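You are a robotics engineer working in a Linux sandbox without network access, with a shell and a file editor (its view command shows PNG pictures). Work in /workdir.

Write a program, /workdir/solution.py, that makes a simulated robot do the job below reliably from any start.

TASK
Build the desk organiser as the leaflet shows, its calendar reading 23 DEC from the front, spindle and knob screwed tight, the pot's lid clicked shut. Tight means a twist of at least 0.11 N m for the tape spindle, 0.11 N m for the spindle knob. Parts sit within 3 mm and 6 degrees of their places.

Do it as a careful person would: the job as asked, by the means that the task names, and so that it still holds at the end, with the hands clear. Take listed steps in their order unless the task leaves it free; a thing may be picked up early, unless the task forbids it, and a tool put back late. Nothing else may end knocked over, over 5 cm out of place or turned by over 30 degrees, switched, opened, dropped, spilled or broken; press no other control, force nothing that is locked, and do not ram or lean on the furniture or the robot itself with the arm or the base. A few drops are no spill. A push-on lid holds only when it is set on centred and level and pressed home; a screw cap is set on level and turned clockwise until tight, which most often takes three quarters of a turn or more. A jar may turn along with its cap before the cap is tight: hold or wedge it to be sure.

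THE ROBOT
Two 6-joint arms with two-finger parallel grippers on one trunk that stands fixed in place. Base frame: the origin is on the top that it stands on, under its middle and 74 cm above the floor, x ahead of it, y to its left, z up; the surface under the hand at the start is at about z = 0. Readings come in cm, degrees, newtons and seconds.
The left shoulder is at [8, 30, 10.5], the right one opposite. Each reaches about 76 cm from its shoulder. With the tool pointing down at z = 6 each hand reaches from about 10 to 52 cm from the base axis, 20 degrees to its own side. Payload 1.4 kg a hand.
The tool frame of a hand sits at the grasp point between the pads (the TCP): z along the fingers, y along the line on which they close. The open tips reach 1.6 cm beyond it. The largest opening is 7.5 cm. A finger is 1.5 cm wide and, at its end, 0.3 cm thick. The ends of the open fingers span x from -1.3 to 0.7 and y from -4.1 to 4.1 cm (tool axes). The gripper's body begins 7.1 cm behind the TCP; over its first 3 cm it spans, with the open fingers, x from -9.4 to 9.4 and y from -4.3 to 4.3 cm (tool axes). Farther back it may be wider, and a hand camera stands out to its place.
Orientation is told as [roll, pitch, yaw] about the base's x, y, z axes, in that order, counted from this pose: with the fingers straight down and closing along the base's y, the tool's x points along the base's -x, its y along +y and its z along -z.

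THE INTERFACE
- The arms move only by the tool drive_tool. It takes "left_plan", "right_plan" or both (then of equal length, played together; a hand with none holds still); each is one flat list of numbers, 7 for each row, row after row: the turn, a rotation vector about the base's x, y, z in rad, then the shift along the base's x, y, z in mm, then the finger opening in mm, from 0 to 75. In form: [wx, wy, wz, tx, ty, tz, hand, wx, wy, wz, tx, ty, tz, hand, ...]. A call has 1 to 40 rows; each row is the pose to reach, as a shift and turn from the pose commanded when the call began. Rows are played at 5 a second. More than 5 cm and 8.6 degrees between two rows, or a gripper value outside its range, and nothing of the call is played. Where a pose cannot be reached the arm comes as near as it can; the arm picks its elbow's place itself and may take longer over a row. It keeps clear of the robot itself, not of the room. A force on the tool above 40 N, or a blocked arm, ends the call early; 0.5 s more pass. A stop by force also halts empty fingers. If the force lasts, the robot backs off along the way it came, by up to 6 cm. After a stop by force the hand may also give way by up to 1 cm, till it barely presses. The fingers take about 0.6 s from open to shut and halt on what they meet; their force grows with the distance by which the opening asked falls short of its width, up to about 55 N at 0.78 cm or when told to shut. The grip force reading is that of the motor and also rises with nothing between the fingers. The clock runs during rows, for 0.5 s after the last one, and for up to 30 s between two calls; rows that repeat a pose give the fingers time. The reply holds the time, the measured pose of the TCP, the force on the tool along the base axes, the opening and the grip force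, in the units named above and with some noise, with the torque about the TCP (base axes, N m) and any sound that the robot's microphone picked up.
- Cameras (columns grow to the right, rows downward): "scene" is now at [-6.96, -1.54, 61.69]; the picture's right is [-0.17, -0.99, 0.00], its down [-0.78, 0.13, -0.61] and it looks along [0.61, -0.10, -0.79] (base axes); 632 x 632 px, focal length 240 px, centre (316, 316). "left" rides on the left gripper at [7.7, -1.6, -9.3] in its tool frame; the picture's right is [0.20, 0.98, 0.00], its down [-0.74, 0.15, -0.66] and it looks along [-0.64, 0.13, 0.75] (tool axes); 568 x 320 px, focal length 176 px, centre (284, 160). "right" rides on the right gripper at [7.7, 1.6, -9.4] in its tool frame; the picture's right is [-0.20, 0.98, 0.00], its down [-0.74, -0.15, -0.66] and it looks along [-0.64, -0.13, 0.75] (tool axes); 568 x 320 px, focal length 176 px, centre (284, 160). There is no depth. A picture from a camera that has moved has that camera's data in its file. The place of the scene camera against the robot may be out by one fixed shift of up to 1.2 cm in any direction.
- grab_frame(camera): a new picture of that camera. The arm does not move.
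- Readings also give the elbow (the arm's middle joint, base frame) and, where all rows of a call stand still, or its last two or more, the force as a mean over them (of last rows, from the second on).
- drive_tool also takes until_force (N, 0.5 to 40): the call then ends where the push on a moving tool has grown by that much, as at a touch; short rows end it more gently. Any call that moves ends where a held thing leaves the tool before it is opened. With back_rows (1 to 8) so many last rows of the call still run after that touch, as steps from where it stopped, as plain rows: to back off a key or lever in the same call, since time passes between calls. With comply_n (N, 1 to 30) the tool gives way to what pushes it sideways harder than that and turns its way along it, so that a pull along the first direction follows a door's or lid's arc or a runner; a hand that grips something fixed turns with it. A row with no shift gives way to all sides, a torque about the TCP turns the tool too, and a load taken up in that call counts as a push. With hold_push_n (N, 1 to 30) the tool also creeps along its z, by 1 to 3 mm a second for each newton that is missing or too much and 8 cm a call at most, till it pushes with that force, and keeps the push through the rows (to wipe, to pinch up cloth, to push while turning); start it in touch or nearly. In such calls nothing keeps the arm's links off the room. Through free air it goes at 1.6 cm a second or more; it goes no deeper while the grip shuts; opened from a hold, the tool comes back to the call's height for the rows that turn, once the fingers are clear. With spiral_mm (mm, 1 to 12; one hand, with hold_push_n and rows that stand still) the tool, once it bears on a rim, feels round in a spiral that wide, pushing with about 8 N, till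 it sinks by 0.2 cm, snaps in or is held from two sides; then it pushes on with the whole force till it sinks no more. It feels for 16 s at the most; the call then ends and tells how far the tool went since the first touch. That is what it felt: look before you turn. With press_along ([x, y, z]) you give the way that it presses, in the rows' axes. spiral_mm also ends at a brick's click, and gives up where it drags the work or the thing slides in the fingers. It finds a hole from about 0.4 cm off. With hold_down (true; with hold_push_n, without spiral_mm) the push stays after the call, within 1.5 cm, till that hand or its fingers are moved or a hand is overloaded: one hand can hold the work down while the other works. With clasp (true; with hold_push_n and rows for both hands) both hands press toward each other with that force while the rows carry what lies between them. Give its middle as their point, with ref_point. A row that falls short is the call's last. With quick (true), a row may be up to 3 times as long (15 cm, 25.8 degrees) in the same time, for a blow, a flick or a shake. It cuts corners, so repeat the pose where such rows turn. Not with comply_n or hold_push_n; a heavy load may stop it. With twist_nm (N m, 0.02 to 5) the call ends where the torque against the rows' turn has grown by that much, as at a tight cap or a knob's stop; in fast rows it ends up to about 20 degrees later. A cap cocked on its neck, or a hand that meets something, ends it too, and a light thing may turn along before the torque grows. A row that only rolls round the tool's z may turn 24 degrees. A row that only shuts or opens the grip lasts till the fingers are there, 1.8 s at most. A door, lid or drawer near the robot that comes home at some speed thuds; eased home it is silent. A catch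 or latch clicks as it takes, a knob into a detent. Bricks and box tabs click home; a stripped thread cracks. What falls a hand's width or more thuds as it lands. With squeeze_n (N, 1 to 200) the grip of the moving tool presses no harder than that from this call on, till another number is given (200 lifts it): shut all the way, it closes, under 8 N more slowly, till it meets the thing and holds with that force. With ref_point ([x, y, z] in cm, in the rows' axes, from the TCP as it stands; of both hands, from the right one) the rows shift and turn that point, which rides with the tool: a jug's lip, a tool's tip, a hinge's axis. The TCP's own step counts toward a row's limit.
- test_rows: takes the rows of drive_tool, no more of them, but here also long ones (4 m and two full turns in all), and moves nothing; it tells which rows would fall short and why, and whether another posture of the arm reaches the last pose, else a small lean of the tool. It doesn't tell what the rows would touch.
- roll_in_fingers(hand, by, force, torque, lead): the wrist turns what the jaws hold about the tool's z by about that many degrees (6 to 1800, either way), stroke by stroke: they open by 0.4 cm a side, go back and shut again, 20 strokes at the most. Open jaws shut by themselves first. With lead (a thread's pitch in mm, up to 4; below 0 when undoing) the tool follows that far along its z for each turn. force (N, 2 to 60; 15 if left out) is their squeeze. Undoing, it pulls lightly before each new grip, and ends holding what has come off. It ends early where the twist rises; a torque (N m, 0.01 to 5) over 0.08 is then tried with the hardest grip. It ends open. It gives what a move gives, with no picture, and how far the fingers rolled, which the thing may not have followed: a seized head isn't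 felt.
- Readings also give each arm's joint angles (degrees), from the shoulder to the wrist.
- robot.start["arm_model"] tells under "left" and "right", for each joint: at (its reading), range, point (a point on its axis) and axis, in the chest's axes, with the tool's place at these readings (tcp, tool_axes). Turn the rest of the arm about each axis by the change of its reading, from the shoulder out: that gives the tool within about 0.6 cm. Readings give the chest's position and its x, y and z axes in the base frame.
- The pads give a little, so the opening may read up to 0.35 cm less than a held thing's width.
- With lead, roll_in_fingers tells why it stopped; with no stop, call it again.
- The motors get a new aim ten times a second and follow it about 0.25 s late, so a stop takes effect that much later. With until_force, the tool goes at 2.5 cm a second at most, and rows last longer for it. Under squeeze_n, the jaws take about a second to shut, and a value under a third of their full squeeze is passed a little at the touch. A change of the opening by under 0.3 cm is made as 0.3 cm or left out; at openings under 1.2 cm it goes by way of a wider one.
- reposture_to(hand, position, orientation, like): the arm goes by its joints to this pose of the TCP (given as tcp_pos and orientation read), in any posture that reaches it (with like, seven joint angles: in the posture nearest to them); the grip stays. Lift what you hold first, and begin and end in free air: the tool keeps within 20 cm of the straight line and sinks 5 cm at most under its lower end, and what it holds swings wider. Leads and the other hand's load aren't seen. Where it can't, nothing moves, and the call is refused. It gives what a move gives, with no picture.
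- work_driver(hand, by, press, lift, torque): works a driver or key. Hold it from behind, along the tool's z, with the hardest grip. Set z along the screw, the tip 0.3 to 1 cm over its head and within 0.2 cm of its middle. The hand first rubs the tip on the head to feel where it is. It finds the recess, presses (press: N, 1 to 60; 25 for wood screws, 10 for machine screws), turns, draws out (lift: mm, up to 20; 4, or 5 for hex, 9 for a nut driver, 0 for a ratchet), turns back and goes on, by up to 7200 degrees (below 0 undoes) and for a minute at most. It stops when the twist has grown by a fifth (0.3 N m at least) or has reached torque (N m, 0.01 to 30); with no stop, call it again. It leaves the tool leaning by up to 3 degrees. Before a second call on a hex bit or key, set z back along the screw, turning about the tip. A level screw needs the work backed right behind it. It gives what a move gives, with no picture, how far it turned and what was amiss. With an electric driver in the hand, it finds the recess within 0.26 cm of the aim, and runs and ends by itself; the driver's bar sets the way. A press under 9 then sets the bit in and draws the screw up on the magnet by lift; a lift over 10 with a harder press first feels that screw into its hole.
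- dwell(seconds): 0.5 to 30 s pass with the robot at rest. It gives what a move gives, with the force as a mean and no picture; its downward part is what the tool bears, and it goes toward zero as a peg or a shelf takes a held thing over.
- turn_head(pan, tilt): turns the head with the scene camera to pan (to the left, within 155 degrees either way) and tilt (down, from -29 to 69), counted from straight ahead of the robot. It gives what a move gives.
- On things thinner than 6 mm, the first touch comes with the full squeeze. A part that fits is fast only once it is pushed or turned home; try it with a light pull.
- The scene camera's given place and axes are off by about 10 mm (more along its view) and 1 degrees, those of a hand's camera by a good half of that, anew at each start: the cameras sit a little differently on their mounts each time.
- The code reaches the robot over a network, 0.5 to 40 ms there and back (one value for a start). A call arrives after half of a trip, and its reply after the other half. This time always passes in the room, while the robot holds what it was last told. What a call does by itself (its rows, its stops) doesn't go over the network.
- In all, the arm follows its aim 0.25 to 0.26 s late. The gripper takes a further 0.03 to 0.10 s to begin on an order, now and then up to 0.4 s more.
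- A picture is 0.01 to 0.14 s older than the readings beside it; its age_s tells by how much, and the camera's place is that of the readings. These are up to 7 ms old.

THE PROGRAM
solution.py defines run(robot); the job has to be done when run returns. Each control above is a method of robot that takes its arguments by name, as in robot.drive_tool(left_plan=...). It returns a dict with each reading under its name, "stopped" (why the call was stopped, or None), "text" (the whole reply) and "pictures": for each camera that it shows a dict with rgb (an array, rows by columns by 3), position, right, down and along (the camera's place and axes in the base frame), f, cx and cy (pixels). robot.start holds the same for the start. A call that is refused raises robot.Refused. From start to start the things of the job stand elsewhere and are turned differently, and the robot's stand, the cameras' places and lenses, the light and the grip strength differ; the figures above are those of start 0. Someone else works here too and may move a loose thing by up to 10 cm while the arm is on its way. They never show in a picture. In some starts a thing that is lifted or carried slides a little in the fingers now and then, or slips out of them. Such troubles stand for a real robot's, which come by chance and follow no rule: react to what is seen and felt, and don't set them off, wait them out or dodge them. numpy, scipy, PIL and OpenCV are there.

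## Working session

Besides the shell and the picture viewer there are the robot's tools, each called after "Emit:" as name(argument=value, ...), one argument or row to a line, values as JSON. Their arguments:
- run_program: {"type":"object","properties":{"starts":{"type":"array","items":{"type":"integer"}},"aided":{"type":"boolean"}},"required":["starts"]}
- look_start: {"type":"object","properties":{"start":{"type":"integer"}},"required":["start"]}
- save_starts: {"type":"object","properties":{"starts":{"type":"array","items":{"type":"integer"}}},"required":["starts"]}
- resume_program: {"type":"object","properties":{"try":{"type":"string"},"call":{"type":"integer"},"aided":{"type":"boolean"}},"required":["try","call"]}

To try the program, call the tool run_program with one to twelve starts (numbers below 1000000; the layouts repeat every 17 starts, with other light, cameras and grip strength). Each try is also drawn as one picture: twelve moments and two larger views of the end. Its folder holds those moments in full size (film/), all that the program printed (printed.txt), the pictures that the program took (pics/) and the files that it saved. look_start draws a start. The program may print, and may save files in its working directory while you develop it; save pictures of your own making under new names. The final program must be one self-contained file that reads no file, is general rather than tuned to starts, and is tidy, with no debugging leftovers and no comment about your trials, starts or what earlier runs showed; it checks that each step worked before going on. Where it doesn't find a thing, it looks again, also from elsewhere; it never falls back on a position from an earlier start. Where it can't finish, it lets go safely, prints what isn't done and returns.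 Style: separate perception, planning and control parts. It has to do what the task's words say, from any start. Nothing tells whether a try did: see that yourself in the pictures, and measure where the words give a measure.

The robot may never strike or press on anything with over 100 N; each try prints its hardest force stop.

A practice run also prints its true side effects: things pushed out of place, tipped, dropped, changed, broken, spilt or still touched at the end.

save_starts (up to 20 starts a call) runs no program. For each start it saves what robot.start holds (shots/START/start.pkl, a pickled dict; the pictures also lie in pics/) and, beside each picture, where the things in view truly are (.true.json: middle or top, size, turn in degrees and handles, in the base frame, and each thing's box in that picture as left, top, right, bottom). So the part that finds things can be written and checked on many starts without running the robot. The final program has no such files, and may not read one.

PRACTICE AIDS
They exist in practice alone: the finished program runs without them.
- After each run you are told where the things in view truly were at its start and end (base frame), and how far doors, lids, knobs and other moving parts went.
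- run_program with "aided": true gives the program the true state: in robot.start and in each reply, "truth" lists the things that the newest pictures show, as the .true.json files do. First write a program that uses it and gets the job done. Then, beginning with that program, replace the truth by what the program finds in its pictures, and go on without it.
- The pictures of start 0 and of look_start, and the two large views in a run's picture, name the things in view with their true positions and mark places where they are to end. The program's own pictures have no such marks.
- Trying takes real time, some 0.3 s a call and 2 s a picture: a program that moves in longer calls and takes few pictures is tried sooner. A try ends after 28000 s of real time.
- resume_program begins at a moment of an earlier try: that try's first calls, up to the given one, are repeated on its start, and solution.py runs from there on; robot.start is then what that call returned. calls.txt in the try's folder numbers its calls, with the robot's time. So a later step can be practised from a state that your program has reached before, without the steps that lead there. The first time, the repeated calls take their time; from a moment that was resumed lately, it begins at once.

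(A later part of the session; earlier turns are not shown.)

```bash
cd /workdir; cat src/60_arm.py src/35_belief.py
```

```text
# ---------------------------------------------------------------------------
# Control: moving one arm
# ---------------------------------------------------------------------------


class Setback(Exception):
    """A step did not go as planned."""


class Arm:
    """Brings a hand's true pose where it is wanted. Each command leads by as much as its joint trails."""

    TRAIL = Hand.FRICTION + Hand.BACKLASH

    def __init__(self, robot, world, side):
        self.robot, self.world, self.side = robot, world, side
        self.hand = world.hands[side]
        self.chain = self.hand.chain
        self.command, self.opening = self.hand.joints, self.hand.opening
        self.snapped = False

    def drive(self, rows, **options):
        """Plays rows of joint commands in one call. Tells whether nothing stopped the arm."""
        origin, tools = self.chain.forward(self.command), self.chain.forward(np.array(rows))
        turns = Rotation.from_matrix(tools[:, :3, :3] @ origin[:3, :3].T).as_rotvec()
        plan = np.c_[turns, 10 * (tools[:, :3, 3] - origin[:3, 3]), np.full(len(tools), 10 * min(self.opening, WIDEST))]
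        try:
            reply = self.robot.drive_tool(**{f"{self.side}_plan": plan.ravel().tolist()}, **options)
        except self.robot.Refused as refusal:
            self.relax()
            raise Setback(f"a move was refused: {refusal}") from refusal
        self.world.read(reply, self.side, rows)
        short = "out of reach" in reply["text"]
        self.command = self.hand.reading if reply["stopped"] or short else rows[-1]
        self.snapped |= any(sound in str(reply.get("heard")) for sound in ("snap", "click"))
        part = self.world.load_of(self.hand)
        if part and self.opening == 0 and self.hand.opening < part.held_width - 0.35:
            part.dropped()
            raise Setback(f"the {part.name} slipped out")
        if short:
            raise Setback("the arm fell short")
        return not reply["stopped"]

    def play(self, path, speeds, pace=7 * DEG, pause=False, **options):
        """Follows some postures, at speeds in cm a row and turning by pace a row at most;
        with pause the fingers move first."""
        tools = self.chain.forward(path)
        steps = np.diff(path, axis=0)
        lengths = np.maximum(np.linalg.norm(np.diff(tools[:, :3, 3], axis=0), axis=1),
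                             0.6 * np.linalg.norm(steps * LEVERS, axis=1))
        turns = Rotation.from_matrix(tools[1:, :3, :3] @ tools[:-1, :3, :3].swapaxes(1, 2)).magnitude()
        gone = lengths.cumsum() - lengths / 2
        speeds = np.minimum(speeds, 0.3 + 0.6 * np.minimum(gone, lengths.sum() - gone))
        times = np.r_[0, (np.maximum(lengths / speeds, turns / pace) + 1e-6).cumsum()]
        ticks = np.linspace(0, times[-1], math.ceil(times[-1]) + 1)
        postures = np.transpose([np.interp(ticks, times, column) for column in path.T])
        rows, lead, last = [self.command] * int(pause), self.lead(), self.hand.joints
        for joints in postures[1:]:
            moving = abs(joints - last) > 0.04 * DEG
            lead, last = np.where(moving, self.TRAIL * np.sign(joints - last), lead), np.where(moving, joints, last)
            rows.append(joints + lead)
        rows.append(rows[-1])
        return all(self.drive(chunk, **options) for chunk in np.array_split(rows, math.ceil(len(rows) / 40)))

    def lead(self):
        """The share of the command's lead over the readings that friction accounts for."""
        return np.clip(self.command - self.hand.joints, -1.2 * self.TRAIL, 1.2 * self.TRAIL)

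    def relax(self):
        """In free air the command cannot be far from the readings."""
        self.command = self.hand.joints + self.lead()

    def ease(self):
        """Takes a hard push off whatever the tool bears on."""
        for _ in range(2):
            lag = difference(self.chain.forward(self.hand.joints), self.chain.forward(self.command))
            if norm(lag[:3]) > 0.45 or norm(lag[3:]) > 2.5 * DEG:
                self.drive(np.linspace(self.command, self.hand.joints, 4)[1:])

    def glide(self, goal, speed=1.5, leeway=0.5 * DEG, **options):
        """Moves the tool along a straight line, as far as the joints' ranges let it."""
        step = difference(self.hand.pose, goal)
        shares = np.linspace(0, 1, 3 + int(2 * norm(step[:3]) + 20 * norm(step[3:])))
        path = self.hand.joints_for(np.array([nudged(self.hand.pose, share * step) for share in shares]))
        if self.chain.margin(path[1:]).min() < -leeway:
            raise Setback("a place is out of reach")
        path = np.clip(path, self.chain.LOW, self.chain.HIGH)
        path[0] = self.hand.joints
        return self.play(path, speed, **options)

    def move(self, goal, speed=1.5):
        """A straight move through free air."""
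        if not self.glide(goal, speed):
            raise Setback("the arm was stopped")
        self.relax()

    def settle(self, goal, tolerance, point=(0, 0, 0), height_weight=1.0):
        """Corrects the tool's pose until a point in its axes is in place."""
        for _ in range(3):
            miss = apply(goal, point) - apply(self.hand.pose, point)
            trace("settle", miss, difference(self.hand.pose, goal)[3:] / DEG)
            if norm(miss * [1, 1, height_weight]) < tolerance and norm(difference(self.hand.pose, goal)[3:]) < tolerance / 7:
                break
            self.move(goal)

    def travel(self, joints, opening=None):
        """Goes to a posture, round everything that is known; empty fingers first take a new opening."""
        space, load = Space(self.world, self.side), self.world.load_of(self.hand)
        change = opening is not None and abs(opening - self.hand.opening) > 0.3
        if change:
            roomy = space.room_to_open(opening)
            if norm(roomy - self.hand.joints) > DEG:
                self.travel(roomy)
            self.opening = opening
        body = loaded_body(self.hand.opening, load, load.local) if load else gripper_body(self.opening)
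        route = space.route(self.hand.joints, joints, body)
        if route is None:
            raise Setback("there is no free way")
        if not self.play(route[0], np.clip(route[1][1:], 0.8, 3.0 if load else 3.5), pause=change):
            raise Setback("the arm was stopped")
        self.relax()

    def park(self):
        self.travel(self.hand.joints_for(PARKED[self.side]), None if self.world.load_of(self.hand) else WIDEST)

    def withdraw(self, part, opening):
        """Opens the fingers and takes them up and away from a part."""
        tool, self.opening = self.hand.pose, min(opening, WIDEST)
        goal = shifted(tool, way_out_length(part, part.pose, tool) * way_out(tool))
        if not any(self.glide(goal, 1.0, math.pi, pause=True) for _ in range(2)):
            raise Setback("the arm was stopped")
        self.relax()

    def grip(self, squeeze):
        self.opening = 0
        self.drive([self.command], squeeze_n=squeeze)

    def rub(self, goal, sweep, drift):
        """Swings the tool to and fro about a pose, while it drifts to one side and the other."""
        swings = np.sin(np.arange(41) * math.pi / 4)
        drifts = np.interp(np.arange(41), (0, 6, 14, 36, 40), (0, 0, 1, -1, 0))
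        self.play(self.hand.joints_for(shifted(goal, swings[:, None] * sweep + drifts[:, None] * drift)), 0.25)

    def press(self, goal, depth, newtons):
        """Aims below a pose, which makes the soft arm bear down, up to a force."""
        self.drive(self.hand.joints_for(shifted(goal, -np.linspace(0.3, depth, 14)[:, None] * Z)), until_force=newtons)
        self.ease()
# ---------------------------------------------------------------------------
# Perception: one Kalman filter over the arms' errors, the cameras and the things
# ---------------------------------------------------------------------------


def doubt(level, height, tilt, spin, place=None):
    """A pose covariance from spreads in cm and degrees; with a place, in that pose's own axes."""
    covariance = np.diag([level, level, height, tilt * DEG, tilt * DEG, spin * DEG]) ** 2
    if place is None:
        return covariance
    turn = np.kron(np.eye(2), place[:3, :3])
    return turn.T @ covariance @ turn


class Belief:
    """The joint covariance of all estimates."""

    def __init__(self):
        self.covariance = np.zeros((0, 0))
        self.members = []

    def enrol(self, member, covariance):
        size = len(self.covariance)
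        at = slice(size, size + len(covariance))
        self.covariance = np.pad(self.covariance, (0, len(covariance)))
        self.covariance[at, at] = covariance
        self.members.append(member)
        return at

    def blank(self):
        return np.zeros((6, len(self.covariance)))

    def spread(self, slopes):
        return slopes @ self.covariance @ slopes.T

    def fade(self, at, keep, covariance):
        """Keeps a share of what is known about one estimate, and adds new doubt."""
        self.covariance[at] *= np.reshape(keep, (-1, 1))
        self.covariance[:, at] *= keep
        self.covariance[at, at] += covariance

    def redefine(self, at, slopes):
        rows = slopes @ self.covariance
        self.covariance[at], self.covariance[:, at] = rows, rows.T
        self.covariance[at, at] = rows @ slopes.T

    def absorb(self, slopes, information, wish):
        """Takes in a measurement of a pose, given in information form."""
        cross = self.covariance @ slopes.T
        gain = cross @ np.linalg.inv(np.eye(6) + information @ slopes @ cross)
        self.covariance -= gain @ information @ cross.T
        self.covariance = (self.covariance + self.covariance.T) / 2
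        step = gain @ wish
        for member in self.members:
            member.correct(step[member.at])


class Frame:
    """An estimated pose, given in the axes of a parent frame or of the table."""

    def __init__(self, belief, local, covariance, parent=None):
        self.belief, self.local, self.parent = belief, local, parent
        self.at = belief.enrol(self, covariance)

    @property
    def pose(self):
        return self.local if self.parent is None else self.parent.pose @ self.local

    def correct(self, step):
        self.local = nudged(self.local, step)

    def slopes(self):
        slopes = self.belief.blank() if self.parent is None else adjoint(inverse(self.local)) @ self.parent.slopes()
        slopes[:, self.at] += np.eye(6)
        return slopes

    def attach(self, parent):
        """From now on the frame moves with another parent."""
        local, slopes = (self.pose, self.slopes()) if parent is None else relation(parent, self)
        self.belief.redefine(self.at, slopes)
        self.local, self.parent = local, parent

    def loosen(self, covariance):
        self.belief.fade(self.at, 1.0, covariance)

    def restart(self, local, covariance, parent=None):
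        self.local, self.parent = local, parent
        self.belief.fade(self.at, 0.0, covariance)


def relation(observer, frame):
    """The pose of a frame in an observer's axes, and its slopes."""
    local = inverse(observer.pose) @ frame.pose
    return local, frame.slopes() - adjoint(inverse(local)) @ observer.slopes()


def trailing(start, aims, play):
    """The course of something that follows some aims with play to either side."""
    return np.array(list(itertools.accumulate(aims, lambda at, aim: min(max(at, aim - play), aim + play), initial=start)))


class Hand:
    """Where the fingers truly are: the motors' readings, plus the joints' offsets, their sag
    under gravity and their slack, on a foot that may stand a little askew. Each motor trails its
    command by friction, and the turret, which no weight preloads, trails its motor by backlash."""

    FRICTION = np.array([0.15, 0.24, 0.2, 0.16, 0.22, 0.22]) * DEG
    BACKLASH = np.array([0.1, 0.0, 0.0, 0.0, 0.0, 0.0]) * DEG
    OFFSET = np.array([1.0, 1.0, 1.0, 2.5, 2.5, 2.5]) * DEG
    SAG = np.array([0.0, 0.05, 0.03, 0.7, 1.0, 0.2]) * DEG
    SAG_DOUBT = np.array([0.03, 0.05, 0.05, 0.5, 0.6, 0.4]) * DEG
    SLACK = np.array([0.1, 0.05, 0.06, 0.1, 0.1, 0.1]) * DEG
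    FOOT = np.array([0.7, 0.7, 0.4, 0.7 * DEG, 0.7 * DEG, 0.3 * DEG])
    MASSES = np.array([1.5, 1.0, 0.4, 0.4, 0.7])

    def __init__(self, belief, chain, reading):
        self.belief, self.chain = belief, chain
        self.errors = np.r_[np.zeros(6), self.SAG, np.zeros(12)]
        self.at = belief.enrol(self, np.diag(np.r_[self.OFFSET, self.SAG_DOUBT, self.SLACK, self.FOOT]) ** 2)
        self.slack = slice(self.at.start + 12, self.at.start + 18)
        self.opening, self.finger_fits = WIDEST, 0
        self.joints = self.reading = chain.solve(reading)
        self.follow(reading)

    def load(self, joints):
        """The torque of the arm's weight on each joint, in N m."""
        points, axes, tool = self.chain.frames(joints)
        ends = np.stack([points[..., 4, :], tool[..., :3, :] @ (-3.5, 0, -8, 1)], -2)
        centres = np.concatenate([(points[..., 1:4, :] + points[..., 2:5, :]) / 2, ends], -2)
        carried = np.triu(np.ones((6, 5)), -1) * self.MASSES
        levers = carried @ centres - carried.sum(1, keepdims=True) * points
        return (np.cross(levers, -0.098 * Z) * axes).sum(-1)

    def bend(self, load):
        return self.errors[:6] + self.errors[6:12] * load + self.errors[12:18]

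    def follow(self, tool, commands=()):
        """Takes in a reading of the tool's pose; the farther a joint went, the less is known of its slack."""
        reading = self.chain.solve(tool)
        motor = trailing(self.reading[0], [joints[0] for joints in commands], self.FRICTION[0])
        motor += np.linspace(0, reading[0] - motor[-1], len(motor))
        joints = np.r_[trailing(self.joints[0], np.r_[motor, reading[0]], self.BACKLASH[0])[-1], reading[1:]]
        keep = np.exp(-0.03 - (abs(joints - self.joints) + 0.1 * abs(joints - self.joints).max()) / DEG)
        self.errors[12:18] *= keep
        self.belief.fade(self.slack, keep, np.diag(self.SLACK ** 2 * (1 - keep ** 2)))
        self.reading, self.joints = reading, joints
        self.torques = self.load(joints) + (joints - reading) / self.BACKLASH[0]
        self.correct(0.0)

    def strain(self):
        """A push on the tool bends the arm by an amount that is not known."""
        self.belief.fade(self.slack, 1.0, np.diag((self.SLACK + np.array([0.1, 0.1, 0.1, 0.3, 0.3, 0.2]) * DEG) ** 2))

    def correct(self, step):
        self.errors = self.errors + step
        foot = pose(self.chain.foot)
        self.stand = nudged(foot, self.errors[18:]) @ inverse(foot)
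        points, axes, tool = self.chain.frames(self.joints + self.bend(self.torques))
        self.points, self.axes = apply(self.stand, points), axes @ self.stand[:3, :3].T
        self.pose = self.stand @ tool

    def slopes(self):
        turn = self.pose[:3, :3]
        joints = np.c_[np.cross(self.axes, self.pose[:3, 3] - self.points) @ turn, self.axes @ turn].T
        foot = adjoint(inverse(self.pose) @ self.stand @ pose(self.chain.foot))
        slopes = self.belief.blank()
        slopes[:, self.at] = np.c_[joints, joints * self.torques, joints, foot]
        return slopes

    def joints_for(self, tool):
        """The readings at which the fingers truly have this pose."""
        joints = self.chain.solve(inverse(self.stand) @ tool)
        return joints - self.bend(self.load(joints - self.errors[:6]))

    def frames_at(self, joints):
        """Where the joints and the fingers truly are at these readings."""
        points, _, tool = self.chain.frames(joints + self.bend(self.load(joints)))
        return apply(self.stand, points), self.stand @ tool
```

```bash
cd /workdir; cat src/20_shapes.py src/24_gripper.py src/25_kit.py
```

```text
# ---------------------------------------------------------------------------
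# Shapes: convex solids, and the edges by which a camera can locate them
# ---------------------------------------------------------------------------

UNSEEN, OUTLINE, SHADE = 0, 1, 2


def edge_rows(start, end, face_a, face_b, alone, both, step=0.25, trim=0.1):
    """Samples along one edge: point, tangent, the normals of its two faces, and how
    it looks when one of the faces is in view (alone) or both are."""
    start, end = np.asarray(start, float), np.asarray(end, float)
    length = norm(end - start)
    trim = trim if length > 1 else 0
    count = max(1, round((length - 2 * trim) / step))
    along = trim + (length - 2 * trim) * (np.arange(count) + 0.5) / count
    tangent = (end - start) / length
    rest = np.r_[tangent, face_a, face_b, alone, both, (length - 2 * trim) / count]
    return np.c_[start + along[:, None] * tangent, np.tile(rest, (count, 1))]


def rim_edges(polygon, z, alone, both, up=1, step=0.25):
    """The rim of a hole in a level face; the polygon runs anticlockwise."""
    corners = np.c_[polygon, np.full(len(polygon), z)]
    return np.vstack([edge_rows(a, b, up * Z, unit(np.cross(Z, b - a)), alone, both, step)
                      for a, b in zip(corners, np.roll(corners, -1, axis=0))])


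def circle(radius, centre=(0, 0), sides=32):
    angles = 2 * math.pi * np.arange(sides) / sides
    return np.c_[np.cos(angles), np.sin(angles)] * radius + centre


def rectangle(length, width, centre=(0, 0)):
    return np.array([[-1, -1], [1, -1], [1, 1], [-1, 1]]) * [length / 2, width / 2] + centre


class Solid:
    """The convex hull of some corners."""

    def __init__(self, corners):
        self.hull = ConvexHull(np.asarray(corners, float))
        self.corners = self.hull.points[self.hull.vertices]
        _, first = np.unique(self.hull.equations.round(4) + 0.0, axis=0, return_index=True)
        self.planes = self.hull.equations[first]
        self.centre = (self.corners.min(0) + self.corners.max(0)) / 2
        self.radius = np.linalg.norm(self.corners - self.centre, axis=1).max()

    def edges(self, step=0.25):
        hull, rows = self.hull, []
        for face, neighbours in enumerate(hull.neighbors):
            for corner, other in enumerate(neighbours):
                a, b = hull.equations[face, :3], hull.equations[other, :3]
                if other > face and a @ b < 0.9999:
                    ends = hull.points[np.delete(hull.simplices[face], corner)]
                    rows.append(edge_rows(*ends, a, b, OUTLINE, SHADE if a @ b < 0.75 else UNSEEN, step))
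        return np.vstack(rows)

    def surface(self, step):
        """Points spread over the faces."""
        rows = [self.corners]
        for plane in self.planes:
            face = self.corners[abs(self.corners @ plane[:3] + plane[3]) < 1e-3]
            count = math.ceil(np.linalg.norm(face - face[0], axis=1).max() / step * 2)
            u, v = (np.array(np.triu_indices(count + 1)) / count)[..., None]
            points = np.vstack([face[0] + u * (a - face[0]) + (1 - v) * (b - face[0])
                                for a, b in itertools.combinations(face[1:], 2)])
            rows.append(points[np.unique((points / step).round(), axis=0, return_index=True)[1]])
        points = np.vstack(rows)
        return points[np.unique((points / min(step / 2.5, 0.25 + step / 8)).round(), axis=0, return_index=True)[1]]

    def distance(self, points):
        """Below zero inside; outside it is never more than the true distance."""
        return (points @ self.planes[:, :3].T + self.planes[:, 3]).max(-1)

    def hides(self, eye, points, margin):
        """Which sight lines from the eye to the points pass through the grown solid."""
        outside = self.planes[:, :3] @ eye + self.planes[:, 3] - margin
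        rate = (points - eye) @ self.planes[:, :3].T
        crossing = -outside / np.where(abs(rate) < 1e-9, 1e-9, rate)
        enter = np.where(rate < 0, crossing, 0).max(1)
        return enter < np.where(rate >= 0, crossing, 1).min(1)


def prism(polygon, low, high):
    return Solid([(x, y, z) for x, y in polygon for z in (low, high)])


def turned_solid(*profile):
    """A round solid from pairs of radius and height."""
    return Solid([(x, y, z) for radius, z in profile for x, y in circle(radius)])


def box(low, high):
    return Solid(list(itertools.product(*zip(low, high))))


class Shape:
    """A rigid thing of one colour: its solids and its edges."""

    def __init__(self, colour, solids, marks=(), plain=(), step=0.25, edges=None):
        self.colour = colour
        self.solids = list(solids) + list(plain)
        self.edges = np.vstack([s.edges(step) for s in solids] + list(marks)) if edges is None else edges
        self.corners = np.vstack([s.corners for s in self.solids] or [self.edges[:, :3]])
        self.size = np.ptp(self.corners, axis=0)
        self.radius = np.linalg.norm(self.corners, axis=1).max()

    def distance(self, points):
        return np.min([s.distance(points) for s in self.solids], axis=0)
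# ---------------------------------------------------------------------------
# The gripper, in the tool's axes
# ---------------------------------------------------------------------------

WIDEST = 7.5
# Sections of a finger: z, the x of its belly, and its thickness. Its back lies at x = 0.7.
FINGER = np.array([(1.6, -0.55, 0.28), (0.8, -1.24, 0.42), (-0.5, -2.22, 0.65), (-1.2, -2.7, 0.8),
                   (-2.0, -3.24, 1.13), (-3.4, -4.5, 1.71), (-4.3, -5.9, 2.1), (-4.9, -7.3, 2.33),
                   (-5.3, -9.3, 2.45), (-7.1, -9.3, 2.45)])


def finger_solid(first, last, side):
    return Solid([(x, side * y, z) for z, belly, thickness in FINGER[first:last + 1]
                  for x in (belly, 0.7) for y in (0, thickness)])


FINGER_SOLIDS = [(side, finger_solid(*span, side)) for side in (1, -1) for span in ((0, 3), (3, 7), (7, 9))]
RAIL = box((-9.4, -4.3, -9.3), (0.7, 4.3, -7.1))
CARRIAGE = box((-9.4, -4.3, -7.1), (0.7, 4.3, -6.2))
MOTOR = prism(circle(3.0, (-4.4, 0), 12), -19.0, -9.3)
CAMERA_ARM = Solid([(x, side * y, z) for side in (1, -1) for x, y, z in
                    ((0.7, 2.5, -9.3), (0.7, 2.5, -13.5), (7.0, 3.2, -8.6), (9.6, 3.2, -8.2), (10.2, 3.2, -12.5))])
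# The corners of the gripper's side view: fingertip, heel and camera.
GRIPPER_PROFILE = np.array([(0.7, 0, 1.6), (-0.55, 0, 1.6), (-9.3, 0, -5.3), (9.9, 0, -7.9)])


def finger_shape(opening):
    """The fingers' edges as the hand's own camera sees them."""
    rows = []
    for side in (1, -1):
        def at(x, y, z):
            return x, side * (y + opening / 2), z
        for a, b in ((at(0.7, 0.3, 1.45), at(0.7, 0.74, -1.0)), (at(0.7, 0.88, -1.4), at(0.7, 2.29, -4.8))):
            rows.append(edge_rows(a, b, X, side * Y, OUTLINE, UNSEEN, trim=0))
        belly = [at(-0.64, 0, 1.45), at(-1.24, 0, 0.8), at(-2.22, 0, -0.5), at(-3.24, 0, -2.0)]
        for a, b in zip(belly, belly[1:]):
            rows.append(edge_rows(a, b, -side * Y, unit((-1, 0, 0.7)), OUTLINE, UNSEEN, trim=0))
        rows.append(edge_rows(at(0.7, 0, 1.6), at(0.7, 0.16, 1.6), X, Z, OUTLINE, UNSEEN))
    return Shape("black", [], edges=np.vstack(rows))


def gripper_solids(opening):
    """The gripper's solids, each with its pose in the tool's axes."""
    fingers = [(solid, pose(side * opening / 2 * Y)) for side, solid in FINGER_SOLIDS]
    return fingers + [(solid, np.eye(4)) for solid in (CARRIAGE, RAIL, MOTOR)]
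# ---------------------------------------------------------------------------
# The kit. The base's x runs to the right and its y to the back; a part's origin is its middle.
# ---------------------------------------------------------------------------

BASE_BOTTOM, SLOT_FLOOR, WELL_FLOOR, BASE_TOP = 0.2, 0.75, 1.35, 2.0
STUD, STUD_LENGTH, THREAD_LENGTH, PITCH, SPINDLE_LENGTH = (12.6, -3.6), 1.0, 0.6, 0.1, 5.0
SLOTS = [(-10.5, y) for y in (4.8, 1.6, -1.6, -4.8)]
CUP_WELLS = [(x, 3.8) for x in (-1.5, 4.7, 10.9)]
CUBE_WELLS = [(-2.8, -1.8), (1.2, -1.8)]
BAR_WELL, POT_WELL, POT_HEIGHT = (-0.8, -5.4), (6.6, -3.6), 3.2
RACK_SLOTS = [(x, 6.5) for x in (-8.4, -2.8, 2.8, 8.4)]
RACK_SLOT_FLOOR = 0.4

UPRIGHT, FLAT, LYING, OVERTURNED = np.eye(3), rot_x(90 * DEG), rot_y(90 * DEG), rot_x(180 * DEG)
QUARTER_TURNS = sorted(Rotation.create_group("O").as_matrix().round(), key=lambda turn: -np.trace(turn))
# The outward, rightward and upward directions of a block's faces.
FACES = {"front": (-Y, X, Z), "right": (X, Y, Z), "back": (Y, -X, Z), "left": (-X, -Y, Z),
         "top": (Z, X, Y), "bottom": (-Z, X, -Y)}
PRINT_GRAIN = 0.1
ROUND = 36


def lettering(text, width, height, ink=1):
    """A print, as brightness over a square of 8 cm."""
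    sheet = np.zeros((200, 500), np.uint8)
    cv2.putText(sheet, text, (30, 150), cv2.FONT_HERSHEY_SIMPLEX, 5, 255, 22)
    x, y, columns, rows = cv2.boundingRect(sheet)
    if text == "1":
        columns = 2 * columns - 20
        sheet[y + rows - 18:y + rows, x:x + columns] = 255
    half = round(width / PRINT_GRAIN / 2), round(height / PRINT_GRAIN / 2)
    letters = cv2.resize(sheet[y:y + rows, x:x + columns], (2 * half[0], 2 * half[1]), interpolation=cv2.INTER_AREA)
    return ink * ndimage.gaussian_filter(np.pad(letters / 255, [(40 - half[1],), (40 - half[0],)]), 1.0)


# The pads close along an axis, round one of some points, which lies one of some depths beyond the TCP.
# lean limits the angle between the fingers and the part's own downward direction.
Grip = collections.namedtuple("Grip", "closing width points depths lean")
GENTLE, FIRM = 25, 45
# A part enters its well by one corner: it leans toward one of some directions (the best first) and stops
# short of the wall there, by so many degrees and cm along x and y. The corner can then sink by the depth bite.
Tipping = collections.namedtuple("Tipping", "directions lean inset bite")
LEVEL = Tipping([(0, 0)], (0, 0), (0, 0), 0.65)


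class Kind:
    """One piece of the kit: its shape, how it can lie and be held, and where it belongs on the base.

    rests are the attitudes in which it is put down, falls those in which it may also end up, turns
    those that leave its outline as it is, and prints what tells the turns apart. spins is the
    number of equal ways round its own z. It goes into its seat on the carrier by the length entry,
    and is fastened by "screw", by "click" or not at all; until then it stands higher by the length
    proud. key is the solid and colour to seek, period the turn after which it looks the same, and
    squeeze the force with which it is held. slots are its possible poses in the rack."""

    def __init__(self, name, shape, seat=None, grips=(), rests=(UPRIGHT,), falls=(), turns=(UPRIGHT,), prints=None,
                 spins=1, carrier="base", entry=None, fastening=None, key=None, period=180, squeeze=GENTLE, slots=(),
                 tipping=LEVEL):
        self.name, self.shape, self.grips, self.carrier, self.fastening = name, shape, grips, carrier, fastening
        self.rests, self.falls, self.turns, self.prints, self.period = rests, falls, turns, prints or {}, period
        self.round, self.squeeze, self.slots, self.tipping = spins == ROUND, squeeze, slots, tipping
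        self.proud = THREAD_LENGTH if fastening == "screw" else 0.0
        self.board = "tray" if self.round else "rack"
        self.spins = pose(rotation=rot_z(np.arange(spins) * 2 * math.pi / spins))
        self.key_corners, self.key_colour = key or (shape.corners, shape.colour)
        self.seat = None if seat is None else pose((*seat[0], seat[1] - shape.corners[:, 2].min()))
        self.entry = entry or (seat and BASE_TOP - seat[1])
        self.threaded = bool(seat) and seat[0] == STUD and not fastening


def base_kind():
    marks = [rim_edges(rectangle(9.12, 0.72, at), BASE_TOP, SHADE, SHADE) for at in SLOTS]
    wells = [circle(2.46, at, 48) for at in CUP_WELLS] + [rectangle(3.72, 3.72, at) for at in CUBE_WELLS]
    wells += [rectangle(7.72, 1.72, BAR_WELL), circle(2.26, POT_WELL, 48)]
    marks += [rim_edges(well, BASE_TOP, UNSEEN, SHADE) for well in wells]
    stud = prism(circle(0.3, STUD, 8), BASE_TOP, BASE_TOP + STUD_LENGTH)
    return Kind("base", Shape("wood", [prism(rectangle(32, 14), BASE_BOTTOM, BASE_TOP)], marks, [stud]), period=360)


def board_kind(name, height, slots=(), extras=()):
    marks = [rim_edges(rectangle(0.72, 9.12, at), height, SHADE, SHADE) for at in slots]
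    return Kind(name, Shape("wood", [prism(rectangle(23, 25), 0, height)], marks, extras, step=0.4))


def leaflet_kind():
    def card(low, high, margin):
        return [(s * math.sin(30 * DEG) + back, side * (21 - margin), s * math.cos(30 * DEG))
                for s in (low, high) for side in (1, -1) for back in (0, 0.1)]
    strut = Solid(card(0.2, 20, 1) + [(19, 20, 0), (19, -20, 0)])
    return Kind("leaflet", Shape("white", [Solid(card(0, 30, 0))], plain=[strut], step=0.5),
                key=(np.array(card(0.8, 29, 1.2)), "print"))


def vessel_kind(name, colour, radius, height, at):
    shape = Shape(colour, [prism(circle(radius), -height / 2, height / 2)],
                  [rim_edges(circle(radius - 0.25), height / 2, SHADE, SHADE)])
    heights = (height / 2 - 2.2, height / 2 - 1.0, 1.5 - height / 2) if height > 4 else (0.2,)
    grip = Grip(Y, 2 * radius, [z * Z for z in heights], (0.6, 1.0), 180)
    return Kind(name, shape, (at, WELL_FLOOR), [grip], (UPRIGHT, LYING), turns=(UPRIGHT, OVERTURNED),
                spins=ROUND, tipping=Tipping(circle(1, sides=8), (8, 8), (0.3, 0.3), 0.33))


def roll_kind(colour, level):
    cores = [rim_edges(circle(1.5), up * 0.75, OUTLINE, OUTLINE, up) for up in (1, -1)]
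    shape = Shape(colour, [prism(circle(2.3), -0.75, 0.75)], cores)
    grip = Grip(Y, 4.6, [0 * Z], (1.1, 1.35), 180)
    return Kind(f"{colour} roll", shape, (STUD, BASE_TOP + 1.5 * level), [grip], falls=(LYING,),
                spins=ROUND, entry=SPINDLE_LENGTH - 1.5 * level)


def divider_kind(colour, height, at):
    arc = np.linspace(0, math.pi / 2, 7)
    half = [(4.5, -height / 2)] + [(2.5 + 2 * math.cos(a), height / 2 - 2 + 2 * math.sin(a)) for a in arc]
    shape = Shape(colour, [Solid([(side * x, y, z) for x, z in half for side in (1, -1) for y in (0.3, -0.3)])])
    grip = Grip(Y, 0.6, [(height / 2 - 1.2) * Z], (0.2, 0.7), 40)
    slots = [pose((*slot, RACK_SLOT_FLOOR + height / 2), rot_z(-90 * DEG)) for slot in RACK_SLOTS]
    return Kind(f"{colour} divider", shape, (at, SLOT_FLOOR), [grip], (), (FLAT,), spins=2, period=360,
                squeeze=FIRM, slots=slots, tipping=Tipping([(1, 0), (-1, 0)], (6, 0), (0.7, 0), 0.65))


def block_kind(name, colour, size, seat, prints, depths, period, tipping):
    half = np.array(size) / 2
    turns = [turn for turn in QUARTER_TURNS if np.allclose(abs(turn @ half), half)]
    grips = [Grip(side * axis, width, [0 * Z], depths, 180)
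             for axis, width in zip((X, Y, Z), size) for side in (1, -1) if width < WIDEST - 1]
    return Kind(name, Shape(colour, [box(-half, half)]), seat, grips, turns=turns, prints=prints, period=period,
                squeeze=FIRM, tipping=tipping)


def cube_kind(colour, digits, at):
    prints = {face: lettering(digit, 1.75, 2.55) for face, digit in zip(FACES, digits)}
    out = np.sign(at[0])
    tipping = Tipping([(out, 1), (out, -1), (-out, 1), (-out, -1), (out, 0), (0, 1), (0, -1)], (6.5, 6.5), (0.28, 0.28), 0.4)
    return block_kind(f"{colour} cube", colour, (3.6, 3.6, 3.6), (at, WELL_FLOOR + 0.1), prints, (0.8, 1.5, 2.0), 90, tipping)


def bar_kind():
    months = {"front": "DEC", "top": "NOV", "back": "OCT"}
    prints = {face: lettering(month, 3.3, 1.15, -1) for face, month in months.items()}
    tipping = Tipping([(1, -1), (-1, -1), (1, 0), (-1, 0)], (4, 9), (0.5, 0.2), 0.22)
    return block_kind("month bar", "white", (7.6, 1.6, 1.6), (BAR_WELL, WELL_FLOOR), prints, (1.2, 1.7), 180, tipping)


def spindle_kind():
    top = SPINDLE_LENGTH / 2
    stud = prism(circle(0.3, sides=8), top, top + STUD_LENGTH)
    shape = Shape("wood", [turned_solid((1.3, -top), (1.3, top - 0.2), (1.1, top))], plain=[stud])
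    return Kind("spindle", shape, (STUD, BASE_TOP), [Grip(Y, 2.6, [1.0 * Z], (0.3, 1.0), 180)], falls=(LYING,),
                spins=ROUND, entry=STUD_LENGTH, fastening="screw", key=(stud.corners, "metal"), period=360)


def knob_kind():
    shape = Shape("brown", [turned_solid((1.68, -0.75), (1.68, 0.55), (1.4, 0.75))])
    return Kind("knob", shape, (STUD, BASE_TOP + SPINDLE_LENGTH), [Grip(Y, 3.3, [0 * Z], (1.1, 1.35), 30)],
                spins=ROUND, entry=STUD_LENGTH, fastening="screw")


def lid_kind():
    disc = turned_solid((2.2, -0.75), (2.2, -0.47), (2.12, -0.33), (1.97, -0.25))
    handle = turned_solid((0.62, -0.25), (0.8, 1.05), (0.55, 1.25))
    shape = Shape("brown", [disc, handle], plain=[prism(circle(1.9, sides=16), -1.25, -0.75)])
    return Kind("lid", shape, (POT_WELL, WELL_FLOOR + POT_HEIGHT - 0.5), [Grip(Y, 1.6, [0.5 * Z], (1.1, 1.35), 30)],
                spins=ROUND, carrier="pot", entry=0.5, fastening="click")


FIXTURES = [base_kind(), board_kind("tray", 0.8),
            board_kind("rack", 1.6, RACK_SLOTS, [box((-9.8, -9.2, 1.6), (-6.2, -3.8, 2.3))]), leaflet_kind()]
# The parts, in the order of the leaflet's steps.
PARTS = [
    spindle_kind(),
    roll_kind("pink", 0), roll_kind("green", 1), roll_kind("blue", 2),
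    knob_kind(),
    divider_kind("teal", 9.5, SLOTS[0]), divider_kind("orange", 8.0, SLOTS[1]),
    divider_kind("yellow", 6.5, SLOTS[2]), divider_kind("white", 5.0, SLOTS[3]),
    cube_kind("teal", "286701", CUBE_WELLS[0]), cube_kind("orange", "352401", CUBE_WELLS[1]),
    bar_kind(),
    vessel_kind("pot", "white", 2.2, POT_HEIGHT, POT_WELL),
    lid_kind(),
    vessel_kind("teal cup", "teal", 2.4, 9.0, CUP_WELLS[0]),
    vessel_kind("orange cup", "orange", 2.4, 7.5, CUP_WELLS[1]),
    vessel_kind("yellow cup", "yellow", 2.4, 6.0, CUP_WELLS[2]),
]
```

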